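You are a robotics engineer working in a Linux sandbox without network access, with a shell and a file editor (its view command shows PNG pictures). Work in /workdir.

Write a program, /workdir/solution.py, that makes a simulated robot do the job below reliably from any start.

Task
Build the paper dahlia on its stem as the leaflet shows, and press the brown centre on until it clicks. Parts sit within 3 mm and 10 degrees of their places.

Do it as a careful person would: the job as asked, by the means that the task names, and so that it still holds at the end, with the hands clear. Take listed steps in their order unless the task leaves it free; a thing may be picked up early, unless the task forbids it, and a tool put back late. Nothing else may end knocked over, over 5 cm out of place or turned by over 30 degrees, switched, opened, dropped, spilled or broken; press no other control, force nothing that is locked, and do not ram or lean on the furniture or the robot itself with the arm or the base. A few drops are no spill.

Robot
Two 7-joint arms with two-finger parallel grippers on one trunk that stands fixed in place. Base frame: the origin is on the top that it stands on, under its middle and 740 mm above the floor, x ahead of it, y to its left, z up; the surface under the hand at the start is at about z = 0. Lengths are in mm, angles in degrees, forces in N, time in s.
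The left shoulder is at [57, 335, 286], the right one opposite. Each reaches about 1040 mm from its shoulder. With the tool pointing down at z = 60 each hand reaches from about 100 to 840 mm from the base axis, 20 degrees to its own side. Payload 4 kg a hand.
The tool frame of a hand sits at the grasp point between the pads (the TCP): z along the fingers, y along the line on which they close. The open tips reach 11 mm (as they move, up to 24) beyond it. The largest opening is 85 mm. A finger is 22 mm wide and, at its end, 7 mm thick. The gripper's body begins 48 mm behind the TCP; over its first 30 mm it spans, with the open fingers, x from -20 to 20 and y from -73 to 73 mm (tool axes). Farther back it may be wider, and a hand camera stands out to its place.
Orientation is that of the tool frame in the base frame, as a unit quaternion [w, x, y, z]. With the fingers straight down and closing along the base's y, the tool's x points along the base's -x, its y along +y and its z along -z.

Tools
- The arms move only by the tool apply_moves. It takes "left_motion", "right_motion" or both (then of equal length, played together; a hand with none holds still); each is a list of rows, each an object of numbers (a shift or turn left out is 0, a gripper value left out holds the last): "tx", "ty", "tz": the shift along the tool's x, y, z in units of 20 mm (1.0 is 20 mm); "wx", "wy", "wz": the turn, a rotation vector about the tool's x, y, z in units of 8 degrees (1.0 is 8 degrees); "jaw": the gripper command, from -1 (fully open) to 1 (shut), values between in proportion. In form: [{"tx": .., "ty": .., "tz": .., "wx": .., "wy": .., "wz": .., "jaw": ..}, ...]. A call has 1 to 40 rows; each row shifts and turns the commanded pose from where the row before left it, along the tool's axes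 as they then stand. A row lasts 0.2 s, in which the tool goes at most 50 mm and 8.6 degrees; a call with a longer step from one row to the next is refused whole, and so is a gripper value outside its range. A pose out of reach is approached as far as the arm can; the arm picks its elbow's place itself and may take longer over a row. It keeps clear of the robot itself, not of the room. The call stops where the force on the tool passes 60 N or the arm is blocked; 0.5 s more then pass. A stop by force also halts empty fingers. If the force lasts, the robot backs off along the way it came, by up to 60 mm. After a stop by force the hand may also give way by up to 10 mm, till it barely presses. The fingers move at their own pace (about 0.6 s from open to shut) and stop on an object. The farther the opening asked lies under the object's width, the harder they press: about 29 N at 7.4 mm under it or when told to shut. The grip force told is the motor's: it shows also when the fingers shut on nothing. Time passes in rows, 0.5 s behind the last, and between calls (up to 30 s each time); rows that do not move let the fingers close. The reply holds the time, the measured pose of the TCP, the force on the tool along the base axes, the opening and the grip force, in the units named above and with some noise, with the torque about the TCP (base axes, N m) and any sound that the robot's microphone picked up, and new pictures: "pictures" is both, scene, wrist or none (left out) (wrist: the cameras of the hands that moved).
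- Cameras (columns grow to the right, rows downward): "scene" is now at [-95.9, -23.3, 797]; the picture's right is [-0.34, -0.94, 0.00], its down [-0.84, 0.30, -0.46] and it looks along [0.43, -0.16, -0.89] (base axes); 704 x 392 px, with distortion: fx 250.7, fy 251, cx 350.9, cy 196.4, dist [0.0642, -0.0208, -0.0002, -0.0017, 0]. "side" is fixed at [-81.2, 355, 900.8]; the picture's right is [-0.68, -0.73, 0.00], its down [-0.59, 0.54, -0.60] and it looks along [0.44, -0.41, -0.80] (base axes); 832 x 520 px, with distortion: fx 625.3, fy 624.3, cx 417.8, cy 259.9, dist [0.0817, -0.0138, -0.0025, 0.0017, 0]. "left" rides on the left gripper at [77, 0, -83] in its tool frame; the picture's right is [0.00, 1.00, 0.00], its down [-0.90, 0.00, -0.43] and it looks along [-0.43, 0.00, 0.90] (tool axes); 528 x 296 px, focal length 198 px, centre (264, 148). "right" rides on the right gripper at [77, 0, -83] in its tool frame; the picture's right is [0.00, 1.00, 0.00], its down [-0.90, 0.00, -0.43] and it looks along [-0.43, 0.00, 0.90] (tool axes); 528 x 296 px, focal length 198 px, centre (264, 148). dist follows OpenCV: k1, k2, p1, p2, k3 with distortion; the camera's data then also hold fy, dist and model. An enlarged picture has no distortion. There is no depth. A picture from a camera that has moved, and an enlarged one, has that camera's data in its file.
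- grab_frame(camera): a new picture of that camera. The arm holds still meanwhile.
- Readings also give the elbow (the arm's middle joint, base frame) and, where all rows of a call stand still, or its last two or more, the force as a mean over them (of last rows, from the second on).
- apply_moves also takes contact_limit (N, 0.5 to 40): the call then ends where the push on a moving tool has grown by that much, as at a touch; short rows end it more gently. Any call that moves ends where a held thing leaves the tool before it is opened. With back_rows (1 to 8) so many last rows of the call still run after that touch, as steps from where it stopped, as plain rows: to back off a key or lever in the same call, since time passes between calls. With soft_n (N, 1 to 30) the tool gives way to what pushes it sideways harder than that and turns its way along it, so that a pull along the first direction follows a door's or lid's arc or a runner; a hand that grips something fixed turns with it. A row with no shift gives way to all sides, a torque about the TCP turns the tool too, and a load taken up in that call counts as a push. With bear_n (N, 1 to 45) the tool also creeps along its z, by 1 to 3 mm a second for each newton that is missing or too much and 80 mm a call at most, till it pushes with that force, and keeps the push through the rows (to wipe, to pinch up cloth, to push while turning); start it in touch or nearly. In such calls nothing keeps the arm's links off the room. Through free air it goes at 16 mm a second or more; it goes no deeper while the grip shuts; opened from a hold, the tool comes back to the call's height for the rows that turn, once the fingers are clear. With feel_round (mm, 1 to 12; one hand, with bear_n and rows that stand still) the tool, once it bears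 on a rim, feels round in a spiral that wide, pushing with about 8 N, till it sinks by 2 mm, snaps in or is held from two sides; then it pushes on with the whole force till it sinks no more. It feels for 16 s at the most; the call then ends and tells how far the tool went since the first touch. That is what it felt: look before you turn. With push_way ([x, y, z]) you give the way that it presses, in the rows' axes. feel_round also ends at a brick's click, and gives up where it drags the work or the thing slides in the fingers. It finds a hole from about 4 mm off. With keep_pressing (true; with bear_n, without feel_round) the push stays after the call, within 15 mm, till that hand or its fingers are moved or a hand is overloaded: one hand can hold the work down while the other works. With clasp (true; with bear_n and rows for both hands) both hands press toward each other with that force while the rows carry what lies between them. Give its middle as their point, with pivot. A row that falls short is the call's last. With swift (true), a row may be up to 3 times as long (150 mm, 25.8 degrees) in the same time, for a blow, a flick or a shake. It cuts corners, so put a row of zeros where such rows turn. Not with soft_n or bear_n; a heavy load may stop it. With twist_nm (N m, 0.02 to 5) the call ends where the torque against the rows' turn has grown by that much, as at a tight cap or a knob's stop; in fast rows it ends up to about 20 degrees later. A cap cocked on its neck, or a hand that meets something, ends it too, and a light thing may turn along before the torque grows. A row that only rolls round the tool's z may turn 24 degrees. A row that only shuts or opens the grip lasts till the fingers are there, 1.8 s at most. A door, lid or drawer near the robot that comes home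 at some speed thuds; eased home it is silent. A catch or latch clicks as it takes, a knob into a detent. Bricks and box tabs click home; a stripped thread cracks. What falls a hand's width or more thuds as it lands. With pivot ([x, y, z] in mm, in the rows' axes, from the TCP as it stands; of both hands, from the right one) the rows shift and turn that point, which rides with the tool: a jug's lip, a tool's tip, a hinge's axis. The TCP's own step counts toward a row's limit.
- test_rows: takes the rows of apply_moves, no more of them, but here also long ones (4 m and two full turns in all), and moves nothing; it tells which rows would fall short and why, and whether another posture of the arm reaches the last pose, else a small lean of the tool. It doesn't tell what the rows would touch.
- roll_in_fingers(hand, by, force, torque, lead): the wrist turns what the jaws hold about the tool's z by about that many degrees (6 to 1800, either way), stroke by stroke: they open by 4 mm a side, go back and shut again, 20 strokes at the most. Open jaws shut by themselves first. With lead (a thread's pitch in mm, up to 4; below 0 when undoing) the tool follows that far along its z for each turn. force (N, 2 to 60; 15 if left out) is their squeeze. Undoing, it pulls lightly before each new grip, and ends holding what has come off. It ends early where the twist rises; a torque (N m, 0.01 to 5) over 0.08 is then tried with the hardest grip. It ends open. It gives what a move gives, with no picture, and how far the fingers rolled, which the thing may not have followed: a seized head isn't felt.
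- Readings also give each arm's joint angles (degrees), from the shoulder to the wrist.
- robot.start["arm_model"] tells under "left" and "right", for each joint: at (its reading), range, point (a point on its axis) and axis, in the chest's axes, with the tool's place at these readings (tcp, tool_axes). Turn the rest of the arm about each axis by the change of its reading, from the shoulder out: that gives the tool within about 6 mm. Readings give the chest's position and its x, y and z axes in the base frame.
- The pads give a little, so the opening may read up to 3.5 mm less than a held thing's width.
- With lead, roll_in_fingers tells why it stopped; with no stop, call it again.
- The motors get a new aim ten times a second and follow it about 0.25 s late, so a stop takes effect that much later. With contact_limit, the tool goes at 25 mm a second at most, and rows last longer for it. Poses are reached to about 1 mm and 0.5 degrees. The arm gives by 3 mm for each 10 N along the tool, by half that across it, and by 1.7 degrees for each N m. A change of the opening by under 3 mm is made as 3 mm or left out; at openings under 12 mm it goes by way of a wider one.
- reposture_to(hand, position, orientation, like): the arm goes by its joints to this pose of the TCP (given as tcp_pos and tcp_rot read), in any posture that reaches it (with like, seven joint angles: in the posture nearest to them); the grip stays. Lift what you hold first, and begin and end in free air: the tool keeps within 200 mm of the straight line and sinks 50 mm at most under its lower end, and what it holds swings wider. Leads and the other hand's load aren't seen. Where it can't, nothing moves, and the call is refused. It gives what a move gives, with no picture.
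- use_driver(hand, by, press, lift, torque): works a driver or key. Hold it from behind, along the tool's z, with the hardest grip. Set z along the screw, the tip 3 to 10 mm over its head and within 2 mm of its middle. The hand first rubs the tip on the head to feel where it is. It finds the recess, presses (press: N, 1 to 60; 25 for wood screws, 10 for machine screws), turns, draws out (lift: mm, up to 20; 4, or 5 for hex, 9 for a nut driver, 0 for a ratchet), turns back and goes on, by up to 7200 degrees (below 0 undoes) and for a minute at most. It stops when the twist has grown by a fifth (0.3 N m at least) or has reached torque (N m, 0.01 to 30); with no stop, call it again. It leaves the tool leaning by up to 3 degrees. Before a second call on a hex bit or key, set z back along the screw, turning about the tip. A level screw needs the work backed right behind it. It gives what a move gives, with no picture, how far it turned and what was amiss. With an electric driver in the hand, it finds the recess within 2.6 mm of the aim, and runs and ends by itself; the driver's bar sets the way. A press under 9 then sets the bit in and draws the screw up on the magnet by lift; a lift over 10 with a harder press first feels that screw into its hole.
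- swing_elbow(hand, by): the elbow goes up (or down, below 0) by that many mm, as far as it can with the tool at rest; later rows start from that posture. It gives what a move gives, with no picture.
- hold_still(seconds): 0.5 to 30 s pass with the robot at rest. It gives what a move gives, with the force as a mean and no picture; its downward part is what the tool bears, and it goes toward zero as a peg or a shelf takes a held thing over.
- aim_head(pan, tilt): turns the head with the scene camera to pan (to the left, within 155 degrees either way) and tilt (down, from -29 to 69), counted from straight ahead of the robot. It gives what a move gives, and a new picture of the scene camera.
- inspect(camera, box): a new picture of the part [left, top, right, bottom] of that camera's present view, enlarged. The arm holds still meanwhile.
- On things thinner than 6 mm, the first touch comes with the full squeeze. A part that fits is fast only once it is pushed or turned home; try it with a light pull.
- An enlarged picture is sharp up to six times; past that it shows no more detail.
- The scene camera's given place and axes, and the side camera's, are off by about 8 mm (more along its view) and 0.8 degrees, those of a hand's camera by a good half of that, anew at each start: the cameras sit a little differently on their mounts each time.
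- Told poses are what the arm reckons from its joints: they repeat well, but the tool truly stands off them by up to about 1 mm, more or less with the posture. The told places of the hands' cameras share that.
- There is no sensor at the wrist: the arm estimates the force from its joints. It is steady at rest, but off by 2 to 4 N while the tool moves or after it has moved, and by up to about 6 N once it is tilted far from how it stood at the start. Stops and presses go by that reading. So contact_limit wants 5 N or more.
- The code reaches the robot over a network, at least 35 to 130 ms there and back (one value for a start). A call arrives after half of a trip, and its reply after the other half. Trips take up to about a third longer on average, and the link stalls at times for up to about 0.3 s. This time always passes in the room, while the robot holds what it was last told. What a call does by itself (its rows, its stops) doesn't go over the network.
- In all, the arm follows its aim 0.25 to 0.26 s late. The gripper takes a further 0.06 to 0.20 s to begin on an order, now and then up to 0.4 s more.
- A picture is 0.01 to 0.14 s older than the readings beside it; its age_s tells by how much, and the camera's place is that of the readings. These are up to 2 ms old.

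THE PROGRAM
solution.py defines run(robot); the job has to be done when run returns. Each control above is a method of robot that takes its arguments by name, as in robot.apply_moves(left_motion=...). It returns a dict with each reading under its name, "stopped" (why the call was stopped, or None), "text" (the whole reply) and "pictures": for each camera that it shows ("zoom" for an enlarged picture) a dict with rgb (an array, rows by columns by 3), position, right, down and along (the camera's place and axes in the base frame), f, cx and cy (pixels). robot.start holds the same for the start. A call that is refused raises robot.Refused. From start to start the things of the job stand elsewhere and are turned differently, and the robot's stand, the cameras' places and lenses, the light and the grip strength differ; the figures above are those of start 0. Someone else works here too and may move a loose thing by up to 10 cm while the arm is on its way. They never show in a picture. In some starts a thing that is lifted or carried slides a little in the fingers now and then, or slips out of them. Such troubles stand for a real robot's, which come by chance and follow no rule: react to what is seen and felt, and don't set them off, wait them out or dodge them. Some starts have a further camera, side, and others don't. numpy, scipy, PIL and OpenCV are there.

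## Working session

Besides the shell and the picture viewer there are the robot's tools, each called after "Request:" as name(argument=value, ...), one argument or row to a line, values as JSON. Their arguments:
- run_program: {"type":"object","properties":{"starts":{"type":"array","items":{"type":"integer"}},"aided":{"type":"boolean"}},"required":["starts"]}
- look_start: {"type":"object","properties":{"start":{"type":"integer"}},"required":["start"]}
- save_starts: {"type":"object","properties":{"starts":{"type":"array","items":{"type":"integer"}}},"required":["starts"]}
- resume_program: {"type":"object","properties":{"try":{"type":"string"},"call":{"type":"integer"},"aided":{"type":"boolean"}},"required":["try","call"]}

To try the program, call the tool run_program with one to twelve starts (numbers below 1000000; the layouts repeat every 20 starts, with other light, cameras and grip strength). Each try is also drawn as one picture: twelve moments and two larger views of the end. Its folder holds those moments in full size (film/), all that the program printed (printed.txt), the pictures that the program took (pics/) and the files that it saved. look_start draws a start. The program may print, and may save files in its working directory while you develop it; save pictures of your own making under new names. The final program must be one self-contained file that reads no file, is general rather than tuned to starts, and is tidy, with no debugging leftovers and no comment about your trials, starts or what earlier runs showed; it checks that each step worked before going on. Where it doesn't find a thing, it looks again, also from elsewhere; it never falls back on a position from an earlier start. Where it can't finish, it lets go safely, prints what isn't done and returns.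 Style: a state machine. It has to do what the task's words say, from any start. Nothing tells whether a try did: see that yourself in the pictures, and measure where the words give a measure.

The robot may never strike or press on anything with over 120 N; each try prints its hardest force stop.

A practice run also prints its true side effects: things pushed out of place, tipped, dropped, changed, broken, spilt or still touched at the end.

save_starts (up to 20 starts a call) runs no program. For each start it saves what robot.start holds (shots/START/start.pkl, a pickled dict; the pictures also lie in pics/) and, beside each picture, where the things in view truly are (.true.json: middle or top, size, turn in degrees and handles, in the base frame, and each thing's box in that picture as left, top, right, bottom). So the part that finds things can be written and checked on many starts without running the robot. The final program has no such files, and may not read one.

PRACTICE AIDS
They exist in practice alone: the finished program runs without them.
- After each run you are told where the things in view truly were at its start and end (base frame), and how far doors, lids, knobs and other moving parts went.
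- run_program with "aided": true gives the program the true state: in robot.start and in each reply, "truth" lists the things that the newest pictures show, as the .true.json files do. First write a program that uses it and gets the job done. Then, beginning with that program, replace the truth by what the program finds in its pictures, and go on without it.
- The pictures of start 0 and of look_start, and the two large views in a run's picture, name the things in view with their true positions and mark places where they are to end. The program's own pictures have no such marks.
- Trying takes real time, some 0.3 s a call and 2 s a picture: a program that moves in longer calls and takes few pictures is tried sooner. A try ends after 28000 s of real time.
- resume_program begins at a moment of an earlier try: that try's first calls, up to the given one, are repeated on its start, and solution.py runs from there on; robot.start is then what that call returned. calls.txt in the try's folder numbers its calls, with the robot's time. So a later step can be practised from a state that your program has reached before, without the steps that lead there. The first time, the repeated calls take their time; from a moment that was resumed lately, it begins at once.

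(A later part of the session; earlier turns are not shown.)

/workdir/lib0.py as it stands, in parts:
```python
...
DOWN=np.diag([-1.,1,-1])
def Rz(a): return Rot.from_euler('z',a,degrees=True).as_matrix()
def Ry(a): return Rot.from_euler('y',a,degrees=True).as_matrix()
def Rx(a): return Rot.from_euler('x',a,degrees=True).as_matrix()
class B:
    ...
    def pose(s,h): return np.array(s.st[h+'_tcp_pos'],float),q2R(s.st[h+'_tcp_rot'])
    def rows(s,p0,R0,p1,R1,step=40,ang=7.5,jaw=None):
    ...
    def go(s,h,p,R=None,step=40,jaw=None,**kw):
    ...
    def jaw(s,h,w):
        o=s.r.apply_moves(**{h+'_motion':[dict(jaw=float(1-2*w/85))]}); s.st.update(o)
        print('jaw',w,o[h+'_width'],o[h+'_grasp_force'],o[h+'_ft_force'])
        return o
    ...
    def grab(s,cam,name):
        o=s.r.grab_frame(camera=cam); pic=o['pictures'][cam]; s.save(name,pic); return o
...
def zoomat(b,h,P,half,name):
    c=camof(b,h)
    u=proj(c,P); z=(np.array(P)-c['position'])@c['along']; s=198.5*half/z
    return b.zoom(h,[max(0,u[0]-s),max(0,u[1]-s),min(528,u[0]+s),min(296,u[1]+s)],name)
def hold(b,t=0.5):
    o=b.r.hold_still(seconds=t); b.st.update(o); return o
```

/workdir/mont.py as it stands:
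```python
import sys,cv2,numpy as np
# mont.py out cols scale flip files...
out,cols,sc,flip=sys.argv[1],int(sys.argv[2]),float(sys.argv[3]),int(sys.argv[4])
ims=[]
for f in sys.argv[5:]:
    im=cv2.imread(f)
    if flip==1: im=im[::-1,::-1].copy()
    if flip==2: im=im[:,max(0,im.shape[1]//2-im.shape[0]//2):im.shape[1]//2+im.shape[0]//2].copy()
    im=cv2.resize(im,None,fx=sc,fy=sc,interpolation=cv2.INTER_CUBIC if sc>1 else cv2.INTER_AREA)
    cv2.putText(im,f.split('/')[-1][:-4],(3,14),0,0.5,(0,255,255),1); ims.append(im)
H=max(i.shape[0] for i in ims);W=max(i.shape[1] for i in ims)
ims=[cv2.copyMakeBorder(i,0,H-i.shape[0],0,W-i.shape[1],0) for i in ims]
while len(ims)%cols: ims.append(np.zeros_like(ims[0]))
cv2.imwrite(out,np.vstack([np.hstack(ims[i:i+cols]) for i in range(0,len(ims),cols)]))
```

Request:
run_program(
  starts=[6],
  aided=true,
)

```text
start 6: the program ran to its end; ended at 47 s after 46 calls; force stops 0; side effects: none; picture: runs/005_start6/film.png
truly, at the start (base frame, mm): calyx middle [265.0, -187.0, 14.0], turned -172.0 degrees; largest petal ring middle [415.0, 152.0, 16.0], turned -90.0 degrees; large petal ring middle [455.0, -208.0, 20.0], turned -91.0 degrees; medium petal ring middle [246.0, 319.0, 24.0], turned -18.0 degrees; small petal ring middle [233.0, 115.0, 25.0], turned -34.0 degrees; stamen ring middle [240.0, -317.0, 21.0], turned -132.0 degrees; flower centre middle [477.0, 304.0, 23.0], turned -37.0 degrees; dahlia leaflet middle [641.0, -57.0, 133.0], turned -89.0 degrees; dahlia stem stand middle [315.0, -25.0, 86.0], turned -90.0 degrees; dahlia project board middle [360.0, -25.0, 5.0], turned -90.0 degrees
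truly, at the end (base frame, mm): calyx middle [265.0, -187.0, 14.0], turned -172.0 degrees; largest petal ring middle [415.0, 152.0, 16.0], turned -90.0 degrees; large petal ring middle [455.0, -208.0, 20.0], turned -91.0 degrees; medium petal ring middle [246.0, 319.0, 24.0], turned -18.0 degrees; small petal ring middle [233.0, 115.0, 25.0], turned -34.0 degrees; stamen ring middle [240.0, -317.0, 21.0], turned -132.0 degrees; flower centre middle [477.0, 304.0, 23.0], turned -37.0 degrees; dahlia stem stand middle [315.0, -25.0, 86.0], turned -90.0 degrees; dahlia project board middle [360.0, -25.0, 5.0], turned -90.0 degrees; dahlia leaflet middle [641.0, -57.0, 133.0], turned -89.0 degrees
-65.4, 100.1, -160.3, 121.5, 41.4, 117.3, 175.2]
medium_petal_ring_side (296, 528, 3) {'position': array([241.8, 505.7, 263.8]), 'right': array([ 0.9673,  0.2424, -0.0746]), 'down': array([ 0.1843, -0.4701,  0.8632]), 'along': array([ 0.1742, -0.8487, -0.4994]), 'f': 918.1, 'cx': 347.2, 'cy': 541.1, 'age_s': 0.031}
go left [246. 429. 230.] -> [266.9 398.2 238.9] angerr 14.96 None [1.2, -1.0, -0.6] 85.3 [-65.3, 100.2, -160.4, 121.4, 41.1, 117.4, 175.4]
go left [477. 414. 230.] -> [269.4 396.6 239. ] angerr 14.82 None [1.4, -0.9, 0.6] 85.3 [-65.0, 100.2, -160.5, 121.6, 41.7, 117.3, 175.6]
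go left [477. 414.  70.] -> [270.6 395.7 237.7] angerr 14.82 None [0.9, 0.1, 0.7] 85.3 [-64.8, 100.3, -160.4, 121.7, 41.9, 117.2, 175.5]
flower_centre_side (296, 528, 3) {'position': array([245.4, 503.7, 262.7]), 'right': array([ 0.97  ,  0.234 , -0.0662]), 'down': array([ 0.1729, -0.4717,  0.8646]), 'along': array([ 0.1711, -0.8501, -0.4981]), 'f': 2176.3, 'cx': -1013.2, 'cy': 635.9, 'age_s': 0.025}
go left [477. 414. 230.] -> [272.6 395.2 237.8] angerr 14.84 None [1.4, -0.2, -0.4] 85.3 [-64.5, 100.3, -160.2, 121.6, 42.3, 117.2, 175.6]
go left [233. 225. 230.] -> [232.7 225.2 230.6] angerr 0.26 None [0.7, -1.4, 0.4] 85.3 [-47.1, 92.1, -154.7, 139.9, 46.8, 89.8, 162.1]
go left [233. 225.  70.] -> [233.9 224.6 182.8] angerr 0.33 None [0.6, -0.3, 0.1] 85.3 [-57.5, 94.0, -139.4, 145.0, 53.0, 79.4, 173.7]
small_petal_ring_side (296, 528, 3) {'position': array([232.6, 336.5, 196.5]), 'right': array([1.0e+00, 3.2e-03, 5.0e-04]), 'down': array([ 8.000e-04, -4.108e-01,  9.117e-01]), 'along': array([ 0.0031, -0.9117, -0.4108]), 'f': 1152.1, 'cx': 272.7, 'cy': 423.7, 'age_s': 0.046}
go left [233. 225. 230.] -> [232.4 225.3 230.2] angerr 0.39 None [0.6, -0.7, -0.7] 85.3 [-55.2, 88.1, -146.9, 139.8, 46.4, 81.8, 171.1]
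go left [415. 262. 230.] -> [366.2 250.6 229.2] angerr 0.84 None [0.4, -0.7, 0.5] 85.3 [-32.7, 106.0, -160.9, 119.8, 61.7, 117.4, 175.8]
go left [415. 262.  70.] -> [366.4 251.  225.3] angerr 0.56 None [1.4, -0.7, 0.5] 85.3 [-33.0, 106.3, -160.7, 120.6, 62.2, 117.3, 175.4]
largest_petal_ring_side (296, 528, 3) {'position': array([364.9, 363. , 239.2]), 'right': array([ 1.    ,  0.0065, -0.0067]), 'down': array([ 0.0088, -0.4109,  0.9117]), 'along': array([ 0.0032, -0.9117, -0.4109]), 'f': 707.9, 'cx': 142.7, 'cy': 438.7, 'age_s': 0.038}
go left [415. 262. 230.] -> [367.3 251.  226.4] angerr 0.56 None [1.6, 0.0, -0.3] 85.3 [-32.9, 106.2, -160.7, 120.3, 62.2, 117.3, 175.5]
```

```bash
cd /workdir; R=runs/005_start6; grep -E "^go" $R/printed.txt | cut -c1-190; python3 mont.py pics/a.png 3 1.1 1 $R/{s0,stand,pin,tip}.png $R/*_side.png
```

```text
go right [ 450 -330  330] -> [ 450.  -330.9  329.3] angerr 0.26 None [0.6, -0.3, 0.6] 85.3 [-33.9, 15.8, -44.0, 88.6, 10.8, 80.1, 169.1]
go left [315 200 260] -> [315.1 199.9 259.8] angerr 0.20 None [1.1, 0.4, 0.7] 85.3 [-27.8, 57.3, -118.8, 114.2, 48.3, 98.4, 172.0]
go left [315 130 150] -> [315.6 130.2 150.5] angerr 0.13 None [1.3, -0.3, 1.2] 85.3 [-41.9, 100.7, -122.0, 139.0, 78.4, 74.3, 172.1]
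go left [315 200 260] -> [314.5 199.9 259.4] angerr 0.61 None [1.3, -1.6, -0.6] 85.3 [-26.5, 59.6, -120.6, 114.2, 49.0, 100.6, 169.4]
go left [400 250 300] -> [400.  250.3 301.3] angerr 0.38 None [-0.3, 0.5, -0.3] 85.3 [-42.5, 42.8, -102.0, 99.0, 41.8, 91.6, 117.7]
go right [ 455. -318.  230.] -> [ 452.8 -319.9  253.9] angerr 23.39 None [1.3, -0.4, 1.3] 85.3 [-42.3, 96.0, -149.6, 104.9, 70.1, 117.4, 175.5]
go right [ 455. -318.   70.] -> [ 451.4 -318.8  251.9] angerr 23.49 None [1.4, 0.5, 1.5] 85.3 [-42.3, 96.1, -149.3, 105.4, 70.0, 117.3, 175.3]
go right [ 455. -318.  230.] -> [ 451.4 -318.2  251. ] angerr 23.49 None [1.1, 0.8, 1.8] 85.3 [-42.2, 96.2, -149.2, 105.6, 70.1, 117.1, 175.1]
go right [ 265. -297.  230.] -> [ 264.2 -298.2  229. ] angerr 0.58 None [-0.1, 1.1, 0.0] 85.3 [-52.6, 101.2, -159.6, 131.0, 44.0, 105.7, 174.4]
go right [ 265. -297.   70.] -> [ 264.3 -295.1  127.2] angerr 0.47 None [-0.8, 0.5, 0.0] 85.3 [-47.4, 120.9, -162.1, 138.9, 51.1, 117.4, 175.3]
go right [ 265. -297.  230.] -> [ 264.4 -297.2  229.9] angerr 0.15 None [0.0, -0.4, 2.0] 85.3 [-51.1, 101.6, -160.7, 130.6, 43.8, 106.9, 173.1]
go right [ 240. -427.  230.] -> [ 253.3 -357.   229.8] angerr 0.35 None [1.1, -0.2, 2.2] 85.3 [-54.8, 105.6, -168.5, 125.5, 37.6, 117.4, 175.8]
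go right [ 240. -427.   70.] -> [ 252.3 -357.   227.8] angerr 0.31 None [1.8, -0.6, 2.7] 85.3 [-54.8, 105.8, -168.3, 125.8, 37.5, 117.5, 175.7]
go right [ 240. -427.  230.] -> [ 251.7 -357.7  228. ] angerr 0.30 None [1.7, -0.2, 2.3] 85.3 [-55.0, 105.4, -168.3, 126.0, 37.5, 117.4, 175.5]
go right [ 400 -330  300] -> [ 256.8 -342.7  229.9] angerr 93.23 stopped in row 2 (right hand): the arm was blocked (forearm on something outside); the commanded pose is now the measured one
go left [246. 429. 230.] -> [268.6 399.  241.8] angerr 15.39 None [1.4, -0.8, 0.7] 85.3 [-65.4, 99.9, -160.5, 121.0, 41.4, 117.4, 175.4]
go left [246. 429.  70.] -> [267.8 398.2 239. ] angerr 15.42 None [1.2, -0.9, 0.6] 85.3 [-65.4, 100.1, -160.3, 121.5, 41.4, 117.3, 175.2]
go left [246. 429. 230.] -> [266.9 398.2 238.9] angerr 14.96 None [1.2, -1.0, -0.6] 85.3 [-65.3, 100.2, -160.4, 121.4, 41.1, 117.4, 175.4]
go left [477. 414. 230.] -> [269.4 396.6 239. ] angerr 14.82 None [1.4, -0.9, 0.6] 85.3 [-65.0, 100.2, -160.5, 121.6, 41.7, 117.3, 175.6]
go left [477. 414.  70.] -> [270.6 395.7 237.7] angerr 14.82 None [0.9, 0.1, 0.7] 85.3 [-64.8, 100.3, -160.4, 121.7, 41.9, 117.2, 175.5]
go left [477. 414. 230.] -> [272.6 395.2 237.8] angerr 14.84 None [1.4, -0.2, -0.4] 85.3 [-64.5, 100.3, -160.2, 121.6, 42.3, 117.2, 175.6]
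go left [233. 225. 230.] -> [232.7 225.2 230.6] angerr 0.26 None [0.7, -1.4, 0.4] 85.3 [-47.1, 92.1, -154.7, 139.9, 46.8, 89.8, 162.1]
go left [233. 225.  70.] -> [233.9 224.6 182.8] angerr 0.33 None [0.6, -0.3, 0.1] 85.3 [-57.5, 94.0, -139.4, 145.0, 53.0, 79.4, 173.7]
go left [233. 225. 230.] -> [232.4 225.3 230.2] angerr 0.39 None [0.6, -0.7, -0.7] 85.3 [-55.2, 88.1, -146.9, 139.8, 46.4, 81.8, 171.1]
go left [415. 262. 230.] -> [366.2 250.6 229.2] angerr 0.84 None [0.4, -0.7, 0.5] 85.3 [-32.7, 106.0, -160.9, 119.8, 61.7, 117.4, 175.8]
go left [415. 262.  70.] -> [366.4 251.  225.3] angerr 0.56 None [1.4, -0.7, 0.5] 85.3 [-33.0, 106.3, -160.7, 120.6, 62.2, 117.3, 175.4]
go left [415. 262. 230.] -> [367.3 251.  226.4] angerr 0.56 None [1.6, 0.0, -0.3] 85.3 [-32.9, 106.2, -160.7, 120.3, 62.2, 117.3, 175.5]
```

View /workdir/pics/a.png

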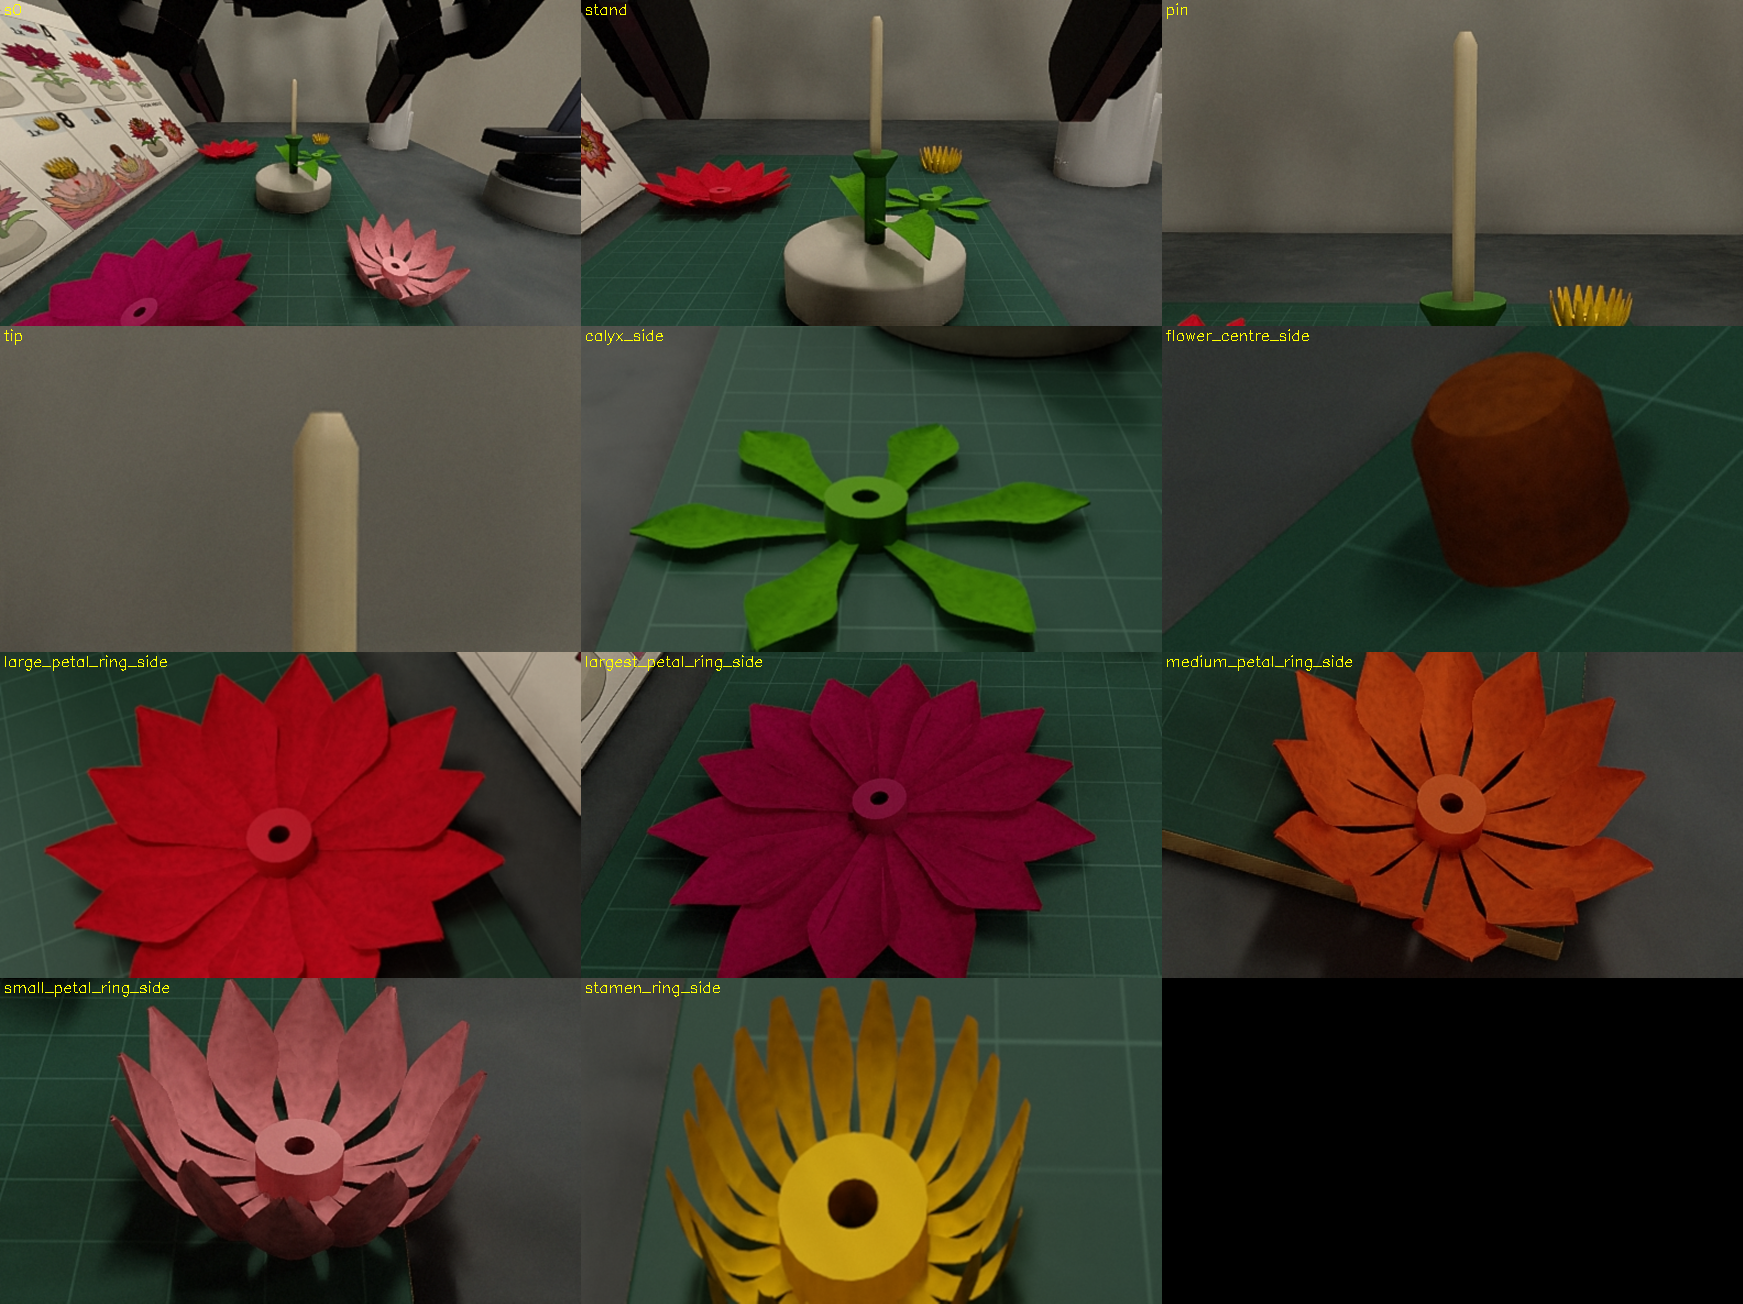

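```bash
cd /workdir; cat lib0.py > solution.py; cat >> solution.py <<'E'
def run(robot):
    b=B(robot)
    T={t['name']:t for t in robot.start['truth']}
    def mv(h,rows,**kw):
        o=robot.apply_moves(**{h+'_motion':rows},**kw); b.st.update(o); return o
    def show(tag,h='right'):
        print(tag,b.st['time'],b.st[h+'_tcp_pos'],b.st[h+'_tcp_rot'],b.st[h+'_ft_force'],b.st[h+'_width'],b.st['stopped'])
    b.go('right',[350,-300,150],DOWN); 
    for i in range(4): hold(b); show('hold')
    mv('right',[dict(tx=0.)]); show('zero')
    for i in range(5): mv('right',[dict(tx=0.015)]); show('x+.3')
    for i in range(5): mv('right',[dict(tx=-0.015)]); show('x-.3')
    for i in range(4): mv('right',[dict(ty=0.025)]); show('y+.5')
    for i in range(4): mv('right',[dict(ty=-0.025)]); show('y-.5')
    for i in range(2):
        mv('right',[dict(ty=2)]*2); show('y+80'); hold(b); show('hold')
        mv('right',[dict(ty=-2)]*2); show('y-80'); hold(b); show('hold')
    for w in (85,55,25,19):
        b.jaw('right',w)
        b.go('right',[350,-310,42],DOWN)
        o=mv('right',[dict(tz=0.05)]*30,contact_limit=5); show('touch %d'%w); print(o['text'][:300] if w==85 else '')
        hold(b); show('hold')
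        b.go('right',[350,-310,50],DOWN)
    b.go('right',[330,-180,220],DOWN)
    b.jaw('right',24)
    R=Rz(180)@Ry(-55)@DOWN
    print(robot.test_rows(left_motion=b.rows(*b.pose('left'),np.array([400,100,200.]),Rz(-60)@Ry(-40)@DOWN,400,100))['text'])
    b.go('right',[400,-120,260],Rz(-90)@DOWN)
    b.go('left',[380,60,240],Rz(-30)@Rx(-35)@DOWN); hold(b)
    b.grab('left','g0')
    zoomat(b,'left',[400,-120,265],50,'g1')
    o=robot.inspect(camera='side',box=[300,50,600,250]) if 'side' in robot.start['pictures'] else None
E
```

```text
(no output)
```

Request:
run_program(
  starts=[6],
  aided=true,
)

```text
start 6: the program ran to its end; ended at 69 s after 61 calls; force stops 0; side effects: none; picture: runs/006_start6/film.png
truly, at the start (base frame, mm): calyx middle [265.0, -187.0, 14.0], turned -172.0 degrees; largest petal ring middle [415.0, 152.0, 16.0], turned -90.0 degrees; large petal ring middle [455.0, -208.0, 20.0], turned -91.0 degrees; medium petal ring middle [246.0, 319.0, 24.0], turned -18.0 degrees; small petal ring middle [233.0, 115.0, 25.0], turned -34.0 degrees; stamen ring middle [240.0, -317.0, 21.0], turned -132.0 degrees; flower centre middle [477.0, 304.0, 23.0], turned -37.0 degrees; dahlia leaflet middle [641.0, -57.0, 133.0], turned -89.0 degrees; dahlia stem stand middle [315.0, -25.0, 86.0], turned -90.0 degrees; dahlia project board middle [360.0, -25.0, 5.0], turned -90.0 degrees
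truly, at the end (base frame, mm): calyx middle [265.0, -187.0, 14.0], turned -172.0 degrees; largest petal ring middle [415.0, 152.0, 16.0], turned -90.0 degrees; large petal ring middle [455.0, -208.0, 20.0], turned -91.0 degrees; medium petal ring middle [246.0, 319.0, 24.0], turned -18.0 degrees; small petal ring middle [233.0, 115.0, 25.0], turned -34.0 degrees; stamen ring middle [240.0, -317.0, 21.0], turned -132.0 degrees; flower centre middle [477.0, 304.0, 23.0], turned -37.0 degrees; dahlia stem stand middle [315.0, -25.0, 86.0], turned -90.0 degrees; dahlia project board middle [360.0, -25.0, 5.0], turned -90.0 degrees; dahlia leaflet middle [641.0, -57.0, 133.0], turned -89.0 degrees
15.7, 32.0, -25.8, 134.1, 39.1, 21.1, 136.0]
touch 55 44.0 [350.1, -308.9, 29.0] [-0.001, 0.001, 1.0, 0.0] [0.3, 0.3, 0.8] 55.1 stopped in row 17 (right hand): the force on the tool changed by as much as was asked; the commanded pose now lies on the row's line, as far along as the tool got

hold 45.1 [350.1, -308.9, 29.0] [-0.001, 0.001, 1.0, 0.0] [0.3, 0.4, 0.8] 55.1 None
go right [ 350 -310   50] -> [ 350.2 -310.8   50. ] angerr 0.47 None [0.3, -1.7, 1.5] 55.1 [-16.9, 30.7, -27.1, 134.3, 38.9, 21.9, 136.3]
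jaw 25 25.2 0.0 [0.1, -1.8, 1.5]
go right [ 350 -310   42] -> [ 349.3 -309.9   41.3] angerr 0.16 None [-0.4, -0.5, 1.5] 25.2 [-15.4, 32.2, -25.5, 134.3, 40.1, 20.9, 135.1]
touch 25 50.8 [349.6, -309.7, 32.8] [-0.001, 0.001, 1.0, 0.0] [1.5, 0.2, 2.3] 25.2 stopped in row 12 (right hand): the force on the tool changed by as much as was asked; the commanded pose now lies on the row's line, as far along as the tool got

hold 51.9 [349.6, -309.7, 32.9] [0.0, 0.001, 1.0, 0.0] [1.4, 0.2, 2.1] 25.2 None
go right [ 350 -310   50] -> [ 350.5 -309.5   50.3] angerr 0.16 None [0.7, 0.7, -0.5] 25.2 [-17.2, 31.0, -28.0, 133.8, 38.7, 22.9, 136.2]
jaw 19 19.1 0.1 [0.7, 0.2, -0.2]
go right [ 350 -310   42] -> [ 348.9 -310.9   41.8] angerr 0.20 None [0.4, -0.7, 1.6] 19.1 [-15.8, 32.1, -25.8, 134.4, 40.5, 20.9, 134.8]
touch 19 57.2 [349.4, -310.8, 33.0] [0.0, 0.002, 1.0, -0.001] [-0.1, -0.5, 2.9] 19.1 stopped in row 11 (right hand): the force on the tool changed by as much as was asked; the commanded pose now lies on the row's line, as far along as the tool got

hold 58.2 [349.4, -310.8, 33.1] [0.0, 0.001, 1.0, -0.001] [-0.3, -0.5, 2.6] 19.1 None
go right [ 350 -310   50] -> [ 350.  -309.7   50.4] angerr 0.20 None [0.3, -0.9, 1.6] 19.1 [-17.4, 31.0, -28.1, 133.9, 39.1, 22.8, 135.8]
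go right [ 330 -180  220] -> [ 330.8 -180.3  220.5] angerr 0.28 None [1.5, 0.2, 1.0] 19.1 [-16.7, 12.0, -52.7, 115.8, 11.2, 57.4, 138.4]
jaw 24 24.4 0.1 [1.7, 0.2, 1.2]
every row is in reach
go right [ 400 -120  260] -> [ 400.3 -120.7  260.4] angerr 0.20 None [-1.1, -0.5, 0.7] 24.4 [7.3, 18.1, -31.8, 96.9, 10.0, 68.0, 48.1]
go left [380  60 240] -> [380.6  61.2 239.9] angerr 0.17 None [1.8, 0.5, 1.2] 85.3 [-28.8, 57.1, -89.4, 99.8, 27.9, 63.8, 149.3]
g1 (296, 528, 3) {'position': array([336.6, 140.5, 307.8]), 'right': array([ 0.4085,  0.7117, -0.5715]), 'down': array([ 0.9054, -0.2366,  0.3525]), 'along': array([ 0.1157, -0.6614, -0.741 ]), 'f': 631.8, 'cx': 668.2, 'cy': -159.1, 'age_s': 0.026}
```

```bash
cd /workdir; R=$(ls -d runs/* | tail -1); cut -c1-260 $R/printed.txt; python3 mont.py pics/a.png 2 1.3 1 $R/g?.png
```

```text
go right [ 350 -300  150] -> [ 349.6 -300.3  149.6] angerr 0.28 None [-0.4, 0.0, 1.0] 85.3 [-29.5, 16.7, -42.2, 126.3, 16.3, 42.4, 156.3]
hold 3.0 [349.9, -299.9, 150.1] [0.0, 0.0, 1.0, 0.001] [-0.2, -0.3, 0.8] 85.3 None
hold 4.1 [349.9, -299.9, 150.1] [-0.001, 0.0, 1.0, 0.001] [0.0, -0.3, 0.8] 85.3 None
hold 5.2 [349.9, -299.9, 150.1] [-0.001, 0.0, 1.0, 0.001] [0.1, -0.4, 0.9] 85.3 None
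hold 6.2 [349.9, -299.9, 150.1] [-0.001, 0.0, 1.0, 0.001] [-0.2, -0.4, 1.0] 85.3 None
zero 7.0 [349.9, -300.0, 150.1] [-0.001, 0.0, 1.0, 0.001] [-0.1, -0.4, 0.9] 85.3 None
x+.3 7.8 [349.9, -300.0, 150.1] [-0.001, 0.0, 1.0, 0.001] [0.1, -0.1, 1.1] 85.3 None
x+.3 8.5 [350.1, -300.9, 150.0] [-0.001, 0.0, 1.0, 0.001] [0.5, 0.2, 0.5] 85.3 None
x+.3 9.3 [349.2, -301.0, 149.9] [-0.001, 0.0, 1.0, 0.001] [0.7, -0.7, 0.2] 85.3 None
x+.3 10.0 [349.6, -300.9, 149.8] [-0.001, 0.0, 1.0, 0.001] [0.9, -0.5, 0.2] 85.3 None
x+.3 10.8 [348.4, -300.8, 149.6] [-0.001, 0.0, 1.0, 0.001] [0.6, -0.6, 0.5] 85.3 None
x-.3 11.6 [348.8, -300.7, 149.6] [-0.001, 0.0, 1.0, 0.001] [0.6, -0.8, 0.6] 85.3 None
x-.3 12.3 [348.8, -300.7, 149.6] [-0.001, 0.0, 1.0, 0.001] [0.8, -0.8, 0.6] 85.3 None
x-.3 13.1 [349.7, -300.7, 149.6] [-0.001, 0.0, 1.0, 0.001] [-0.6, -1.2, 0.1] 85.3 None
x-.3 13.8 [349.6, -300.7, 149.5] [-0.001, 0.0, 1.0, 0.001] [-0.7, -1.3, 0.1] 85.3 None
x-.3 14.6 [349.6, -300.7, 149.6] [-0.001, 0.0, 1.0, 0.001] [-0.7, -1.3, -0.1] 85.3 None
y+.5 15.4 [349.8, -299.6, 149.6] [-0.001, 0.0, 1.0, 0.001] [-0.8, -1.0, -0.4] 85.3 None
y+.5 16.1 [349.8, -299.7, 149.6] [-0.001, 0.0, 1.0, 0.001] [-0.8, -1.2, -0.2] 85.3 None
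y+.5 16.9 [350.4, -298.9, 149.5] [-0.001, 0.0, 1.0, 0.001] [-0.5, -0.7, -0.3] 85.3 None
y+.5 17.7 [350.2, -298.0, 149.9] [0.0, 0.0, 1.0, 0.001] [-0.5, -0.7, 0.4] 85.3 None
y-.5 18.4 [350.2, -298.5, 149.8] [-0.001, 0.0, 1.0, 0.001] [-0.3, -1.2, 0.6] 85.3 None
y-.5 19.2 [350.0, -299.6, 149.8] [-0.001, 0.001, 1.0, 0.001] [-0.2, -1.1, 0.8] 85.3 None
y-.5 20.0 [350.0, -299.5, 149.8] [-0.001, 0.0, 1.0, 0.001] [-0.2, -1.1, 0.9] 85.3 None
y-.5 20.7 [350.4, -300.9, 149.5] [-0.001, 0.001, 1.0, 0.001] [0.2, -1.4, 0.8] 85.3 None
y+80 21.8 [350.9, -220.0, 149.5] [-0.001, 0.0, 1.0, -0.001] [0.0, -2.5, 1.4] 85.3 None
hold 22.9 [350.0, -220.3, 149.4] [-0.001, 0.0, 1.0, 0.0] [0.4, -2.0, 1.3] 85.3 None
y-80 23.9 [349.6, -300.2, 149.4] [0.0, 0.0, 1.0, 0.003] [1.3, -0.4, 0.8] 85.3 None
hold 24.9 [349.7, -299.8, 149.5] [-0.001, 0.0, 1.0, 0.001] [1.5, -0.4, 0.7] 85.3 None
y+80 25.9 [349.5, -220.2, 149.2] [-0.001, 0.0, 1.0, -0.002] [0.1, -0.2, 1.9] 85.3 None
hold 26.9 [349.9, -220.7, 149.5] [-0.001, 0.0, 1.0, 0.0] [-0.3, -0.6, 1.9] 85.3 None
y-80 27.9 [350.0, -301.1, 149.5] [0.0, 0.0, 1.0, 0.003] [-0.3, 1.4, 0.9] 85.3 None
hold 29.0 [349.7, -300.7, 149.5] [-0.001, 0.0, 1.0, 0.001] [-0.2, 1.4, 1.0] 85.3 None
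jaw 85 85.3 0.1 [-0.1, 1.4, 1.0]
go right [ 350 -310   42] -> [ 350.9 -309.6   42.3] angerr 0.26 None [0.0, 0.3, 0.4] 85.3 [-14.6, 31.9, -24.5, 134.1, 38.9, 20.7, 136.1]
touch 85 36.6 [351.4, -310.1, 19.8] [0.002, 0.001, 1.0, -0.002] [-0.4, -1.8, 2.7] 85.3 stopped in row 25 (right hand): the force on the tool changed by as much as was asked; the commanded pose now lies on the row's line, as far along as the tool got
time: 36.6
left_tcp_pos: [405.9, 215.8, 343.2]
left_tcp_rot: [0.0, -0.001, 1.0, 0.0]
left_ft_force: [0.3, 0.7, -0.1]
left_ft_torque: [0.01, 0.07, 0.0]
left_width: 85.3
left_grasp_force: 0.0
left_joint angles: [-37.9, 27.4, -85.6, 90.2, 27.3, 87.7, 131.6]
left_elbow: [200.9, 454.2, 662.1]
right_tcp_p
hold 37.6 [351.4, -310.0, 19.9] [0.002, 0.001, 1.0, -0.002] [-0.6, -2.1, 2.4] 85.3 None
go right [ 350 -310   50] -> [ 349.4 -309.6   49.6] angerr 0.38 None [1.4, -1.7, 1.2] 85.3 [-17.1, 31.0, -27.5, 133.9, 38.0, 22.6, 137.6]
jaw 55 55.1 0.0 [1.8, -1.0, 1.2]
go right [ 350 -310   42] -> [ 349.6 -308.8   42.7] angerr 0.28 None [0.2, -1.7, 1.4] 55.1 [-15.7, 32.0, -25.8, 134.1, 39.1, 21.1, 136.0]
touch 55 44.0 [350.1, -308.9, 29.0] [-0.001, 0.001, 1.0, 0.0] [0.3, 0.3, 0.8] 55.1 stopped in row 17 (right hand): the force on the tool changed by as much as was asked; the commanded pose now lies on the row's line, as far along as the tool got

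hold 45.1 [350.1, -308.9, 29.0] [-0.001, 0.001, 1.0, 0.0] [0.3, 0.4, 0.8] 55.1 None
go right [ 350 -310   50] -> [ 350.2 -310.8   50. ] angerr 0.47 None [0.3, -1.7, 1.5] 55.1 [-16.9, 30.7, -27.1, 134.3, 38.9, 21.9, 136.3]
jaw 25 25.2 0.0 [0.1, -1.8, 1.5]
go right [ 350 -310   42] -> [ 349.3 -309.9   41.3] angerr 0.16 None [-0.4, -0.5, 1.5] 25.2 [-15.4, 32.2, -25.5, 134.3, 40.1, 20.9, 135.1]
touch 25 50.8 [349.6, -309.7, 32.8] [-0.001, 0.001, 1.0, 0.0] [1.5, 0.2, 2.3] 25.2 stopped in row 12 (right hand): the force on the tool changed by as much as was asked; the commanded pose now lies on the row's line, as far along as the tool got

hold 51.9 [349.6, -309.7, 32.9] [0.0, 0.001, 1.0, 0.0] [1.4, 0.2, 2.1] 25.2 None
go right [ 350 -310   50] -> [ 350.5 -309.5   50.3] angerr 0.16 None [0.7, 0.7, -0.5] 25.2 [-17.2, 31.0, -28.0, 133.8, 38.7, 22.9, 136.2]
jaw 19 19.1 0.1 [0.7, 0.2, -0.2]
go right [ 350 -310   42] -> [ 348.9 -310.9   41.8] angerr 0.20 None [0.4, -0.7, 1.6] 19.1 [-15.8, 32.1, -25.8, 134.4, 40.5, 20.9, 134.8]
touch 19 57.2 [349.4, -310.8, 33.0] [0.0, 0.002, 1.0, -0.001] [-0.1, -0.5, 2.9] 19.1 stopped in row 11 (right hand): the force on the tool changed by as much as was asked; the commanded pose now lies on the row's line, as far along as the tool got

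hold 58.2 [349.4, -310.8, 33.1] [0.0, 0.001, 1.0, -0.001] [-0.3, -0.5, 2.6] 19.1 None
go right [ 350 -310   50] -> [ 350.  -309.7   50.4] angerr 0.20 None [0.3, -0.9, 1.6] 19.1 [-17.4, 31.0, -28.1, 133.9, 39.1, 22.8, 135.8]
go right [ 330 -180  220] -> [ 330.8 -180.3  220.5] angerr 0.28 None [1.5, 0.2, 1.0] 19.1 [-16.7, 12.0, -52.7, 115.8, 11.2, 57.4, 138.4]
jaw 24 24.4 0.1 [1.7, 0.2, 1.2]
every row is in reach
go right [ 400 -120  260] -> [ 400.3 -120.7  260.4] angerr 0.20 None [-1.1, -0.5, 0.7] 24.4 [7.3, 18.1, -31.8, 96.9, 10.0, 68.0, 48.1]
go left [380  60 240] -> [380.6  61.2 239.9] angerr 0.17 None [1.8, 0.5, 1.2] 85.3 [-28.8, 57.1, -89.4, 99.8, 27.9, 63.8, 149.3]
g1 (296, 528, 3) {'position': array([336.6, 140.5, 307.8]), 'right': array([ 0.4085,  0.7117, -0.5715]), 'down': array([ 0.9054, -0.2366,  0.3525]), 'along': array([ 0.1157, -0.6614, -0.741 ]), 'f': 631.8, 'cx': 668.2, 'cy': -159.1, 'age_s': 0.026}
```

```bash
cd /workdir; cat > lib1.py <<'E'
import numpy as np, cv2, pickle
from scipy.spatial.transform import Rotation as Rot
def q2R(q): return Rot.from_quat([q[1],q[2],q[3],q[0]]).as_matrix()
DOWN=np.diag([-1.,1,-1])
def Rz(a): return Rot.from_euler('z',a,degrees=True).as_matrix()
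def Ry(a): return Rot.from_euler('y',a,degrees=True).as_matrix()
def Rx(a): return Rot.from_euler('x',a,degrees=True).as_matrix()
def proj(c,P):
    d=np.asarray(P,float)-c['position']; z=d@c['along']
    return np.stack([c['cx']+c['f']*(d@c['right'])/z,c['cy']+c.get('fy',c['f'])*(d@c['down'])/z],-1)
CAMP=np.array([77.,0,-83]); CAMA=np.array([-.43,0,.903])
def viewpose(target,dist,R):
    return np.array(target,float)-R@CAMA*dist-R@CAMP
class A:
    def __init__(s,robot,h,st):
        s.r=robot; s.h=h; s.st=st; s.p,s.R=s.pose()
    def pose(s): return np.array(s.st[s.h+'_tcp_pos'],float),q2R(s.st[s.h+'_tcp_rot'])
    def show(s,tag):
        h=s.h; print(tag,h,'t',s.st['time'],'cmd',np.round(s.p,1),s.st[h+'_tcp_pos'],'F',s.st[h+'_ft_force'],'w',s.st[h+'_width'],s.st[h+'_grasp_force'],(s.st['stopped'] or '')[:60],[l for l in s.st['text'].split('\n') if 'sound' in l or 'click' in l or 'heard' in l])
    def go(s,p,R=None,step=40,w=None,**kw):
        p=np.array(p,float); R1=s.R if R is None else R
        rv=Rot.from_matrix(s.R.T@R1).as_rotvec()
        n=max(1,int(np.ceil(max(np.linalg.norm(p-s.p)/step,np.degrees(np.linalg.norm(rv))/7.5))))
        rows=[];Rc=s.R
        for i in range(n):
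            t=Rc.T@(p-s.p)/n/20; ww=np.degrees(rv)/n/8
            d={k:float(v) for k,v in zip(('tx','ty','tz','wx','wy','wz'),(*t,*ww))}
            if w is not None: d['jaw']=float(1-2*w/85)
            rows.append(d); Rc=Rc@Rot.from_rotvec(rv/n).as_matrix()
        for i in range(0,n,40):
            o=s.r.apply_moves(**{s.h+'_motion':rows[i:i+40]},**kw); s.st.update(o)
            if o['stopped']: break
        s.p,s.R=p,R1
        if o['stopped'] or 'bear_n' in kw or 'soft_n' in kw or np.linalg.norm(s.pose()[0]-p)>5: s.p,s.R=s.pose(); s.show('!!')
        return o
    def hold(s,t=0.5):
        o=s.r.hold_still(seconds=t); s.st.update(o); return o
    def fine(s,p,R=None,tol=0.35):
        p=np.array(p,float)
        s.go(p,R,step=15)
        for i in range(6):
            e=p-s.pose()[0]
            if np.linalg.norm(e[:2])<tol and abs(e[2])<0.6: break
            s.go(s.p+0.7*e)
        s.show('fine %d'%i)
    def jaw(s,w):
        o=s.r.apply_moves(**{s.h+'_motion':[dict(jaw=float(1-2*w/85))]}); s.st.update(o); s.show('jaw %g'%w); return o
    def cam(s):
        p,R=s.pose()
        c=dict(position=p+R@CAMP,along=R@CAMA/np.linalg.norm(CAMA),right=R@np.array([0,1.,0]),f=198.5,cx=264,cy=148)
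        c['down']=np.cross(c['along'],c['right']); return c
    def save(s,name,pic,o):
        pic=dict(pic); pic['tcp']=np.array(o[s.h+'_tcp_pos']); pic['rot']=np.array(o[s.h+'_tcp_rot']); pic['truth']=o.get('truth'); pic['w']=o[s.h+'_width']
        cv2.imwrite(name+'.png',np.ascontiguousarray(pic['rgb'][:,:,::-1])); pickle.dump(pic,open(name+'.pkl','wb'))
    def zoom(s,P,half,name):
        c=s.cam(); u=proj(c,P); z=(np.array(P)-c['position'])@c['along']; k=198.5*half/z
        o=s.r.inspect(camera=s.h,box=[int(v) for v in (max(0,u[0]-k),max(0,u[1]-k),min(528,u[0]+k),min(296,u[1]+k))]); s.st.update(o)
        s.save(name,o['pictures']['zoom'],o); return o
    def grab(s,name):
        o=s.r.grab_frame(camera=s.h); s.st.update(o); s.save(name,o['pictures'][s.h],o); return o
def tr(o,n):
    for t in o.get('truth',[]):
        if t['name']==n: return {k:t[k] for k in ('name','centre','yaw','tilt','foot_top_z')}
E
cat lib1.py > solution.py; cat >> solution.py <<'E'
def run(robot):
    st=dict(robot.start); L=A(robot,'left',st); Rr=A(robot,'right',st)
    T={t['name']:t for t in robot.start['truth']}
    S=np.array(T['dahlia stem stand']['centre'],float)
    L.go([380,250,280],DOWN); Rr.go([380,-300,280],DOWN)
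    parts=[('calyx',60,0),('largest petal ring',360/7,3),('large petal ring',360/7,2.5),('medium petal ring',60,0),('small petal ring',60,0),('stamen ring',36,0)]
    for k,(n,per,off) in enumerate(parts):
        t=T[n]; c=np.array(t['centre'],float); c[:2]-=off*np.array([np.cos(np.radians(t['yaw'])),np.sin(np.radians(t['yaw']))])
        a=L if c[1]>S[1] else Rr; other=Rr if a is L else L
        base=30 if a is L else -30
        th=(t['yaw']+90+per/2)%per-per/2
        R=Rz(base+th)@DOWN; Rp=Rz(base)@DOWN
        z0=t['foot_top_z'][0]
        a.go([c[0],c[1],230],R,w=30 if k<5 else 24)
        a.go([c[0],c[1],z0+70],R)
        a.zoom([c[0],c[1],z0+10],30,f'{k}_0pre')
        a.fine([c[0],c[1],z0+38 if k<5 else z0+52])
        a.go([c[0],c[1],z0+24+4],step=1.5,contact_limit=5); a.show('down')
        a.zoom([c[0],c[1],z0+10],30,f'{k}_1down')
        a.jaw(10)
        a.go([c[0],c[1],z0+70],step=10)
        a.go([c[0],c[1],230])
        a.go([S[0],S[1],230],Rp)
        a.fine([S[0],S[1],164+28+5])
        o=a.zoom([S[0],S[1],175],30,f'{k}_2over'); print(tr(o,n))
        a.go([S[0],S[1],164+28-14],step=1,contact_limit=6); a.show('in')
        o=a.zoom([S[0],S[1],165],30,f'{k}_3in'); print(tr(o,n),tr(o,'dahlia stem stand'))
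        if a.pose()[0][2]<164+28-10:
            a.go([S[0],S[1],94+10*k+28-4],step=2,contact_limit=8); a.show('seat')
        o=a.zoom([S[0],S[1],104+10*k],30,f'{k}_4seat'); print(tr(o,n),tr(o,'dahlia stem stand'))
        a.jaw(26)
        a.go([S[0],S[1],230],step=15)
        o=a.zoom([S[0],S[1],104+10*k],70,f'{k}_5done'); print(tr(o,n),tr(o,'dahlia stem stand'))
        a.go([380,250 if a is L else -300,260])
E
```

```text
(no output)
```

Request:
run_program(
  starts=[6],
  aided=true,
)

```text
start 6: the program crashed; ended at 6 s after 5 calls; force stops 0; side effects: none; picture: runs/007_start6/film.png
truly, at the start (base frame, mm): calyx middle [265.0, -187.0, 14.0], turned -172.0 degrees; largest petal ring middle [415.0, 152.0, 16.0], turned -90.0 degrees; large petal ring middle [455.0, -208.0, 20.0], turned -91.0 degrees; medium petal ring middle [246.0, 319.0, 24.0], turned -18.0 degrees; small petal ring middle [233.0, 115.0, 25.0], turned -34.0 degrees; stamen ring middle [240.0, -317.0, 21.0], turned -132.0 degrees; flower centre middle [477.0, 304.0, 23.0], turned -37.0 degrees; dahlia leaflet middle [641.0, -57.0, 133.0], turned -89.0 degrees; dahlia stem stand middle [315.0, -25.0, 86.0], turned -90.0 degrees; dahlia project board middle [360.0, -25.0, 5.0], turned -90.0 degrees
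truly, at the end (base frame, mm): calyx middle [265.0, -187.0, 14.0], turned -172.0 degrees; largest petal ring middle [415.0, 152.0, 16.0], turned -90.0 degrees; large petal ring middle [455.0, -208.0, 20.0], turned -91.0 degrees; medium petal ring middle [246.0, 319.0, 24.0], turned -18.0 degrees; small petal ring middle [233.0, 115.0, 25.0], turned -34.0 degrees; stamen ring middle [240.0, -317.0, 21.0], turned -132.0 degrees; flower centre middle [477.0, 304.0, 23.0], turned -37.0 degrees; dahlia stem stand middle [315.0, -25.0, 86.0], turned -90.0 degrees; dahlia project board middle [360.0, -25.0, 5.0], turned -90.0 degrees; dahlia leaflet middle [641.0, -57.0, 133.0], turned -89.0 degrees
Traceback (most recent call last):
  File "solution.py", line 79, in run
    a.zoom([c[0],c[1],z0+10],30,f'{k}_0pre')
    ~~~~~~^^^^^^^^^^^^^^^^^^^^^^^^^^^^^^^^^^
  File "solution.py", line 58, in zoom
    s.save(name,o['pictures']['zoom'],o); return o
    ~~~~~~^^^^^^^^^^^^^^^^^^^^^^^^^^^^^^
  File "solution.py", line 53, in save
    pic=dict(pic); pic['tcp']=np.array(o[s.h+'_tcp_pos']); pic['rot']=np.array(o[s.h+'_tcp_rot']); pic['truth']=o.get('truth'); pic['w']=o[s.h+'_width']
                                       ~^^^^^^^^^^^^^^^^
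KeyError: 'right_tcp_pos'
```

```bash
cd /workdir; R=$(ls -d runs/* | tail -1); cut -c1-230 $R/printed.txt; python3 mont.py pics/a.png 6 1 2 $R/?_*.png
```

```text
Traceback (most recent call last):
  File "solution.py", line 79, in run
    a.zoom([c[0],c[1],z0+10],30,f'{k}_0pre')
    ~~~~~~^^^^^^^^^^^^^^^^^^^^^^^^^^^^^^^^^^
  File "solution.py", line 58, in zoom
    s.save(name,o['pictures']['zoom'],o); return o
    ~~~~~~^^^^^^^^^^^^^^^^^^^^^^^^^^^^^^
  File "solution.py", line 53, in save
    pic=dict(pic); pic['tcp']=np.array(o[s.h+'_tcp_pos']); pic['rot']=np.array(o[s.h+'_tcp_rot']); pic['truth']=o.get('truth'); pic['w']=o[s.h+'_width']
                                       ~^^^^^^^^^^^^^^^^
KeyError: 'right_tcp_pos'[ WARN:0@0.010] global loadsave.cpp:275 findDecoder imread_('runs/007_start6/?_*.png'): can't open/read file: check file path/integrity
Traceback (most recent call last):
  File "/workdir/mont.py", line 8, in <module>
    if flip==2: im=im[:,max(0,im.shape[1]//2-im.shape[0]//2):im.shape[1]//2+im.shape[0]//2].copy()
                              ^^^^^^^^
AttributeError: 'NoneType' object has no attribute 'shape'
```

View /workdir/pics/a.png

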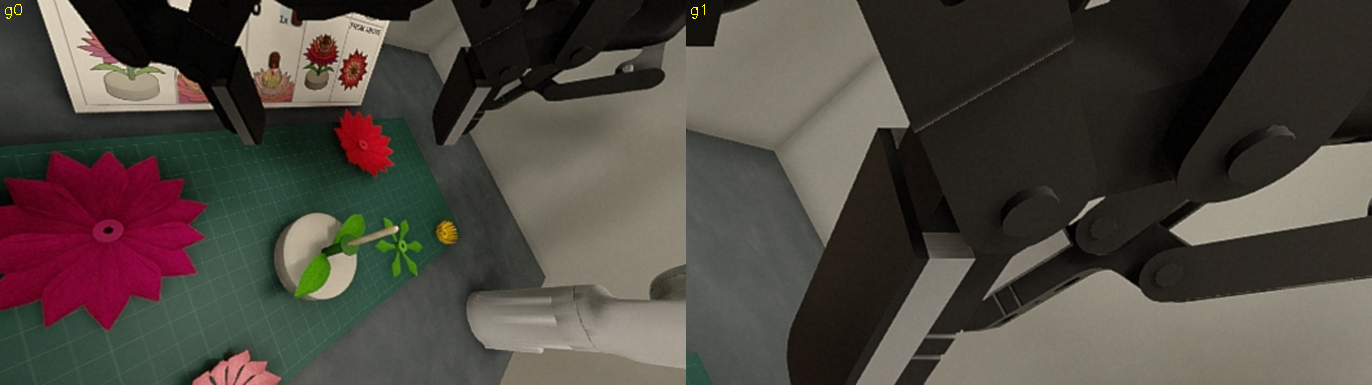

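```bash
cd /workdir; sed -i "s/np.array(o\[s.h+'_tcp_pos'\]); pic\['rot'\]=np.array(o\[s.h+'_tcp_rot'\])/np.array(s.st[s.h+'_tcp_pos']); pic['rot']=np.array(s.st[s.h+'_tcp_rot'])/; s/pic\['w'\]=o\[/pic['w']=s.st[/" lib1.py solution.py
```

```text
(no output)
```

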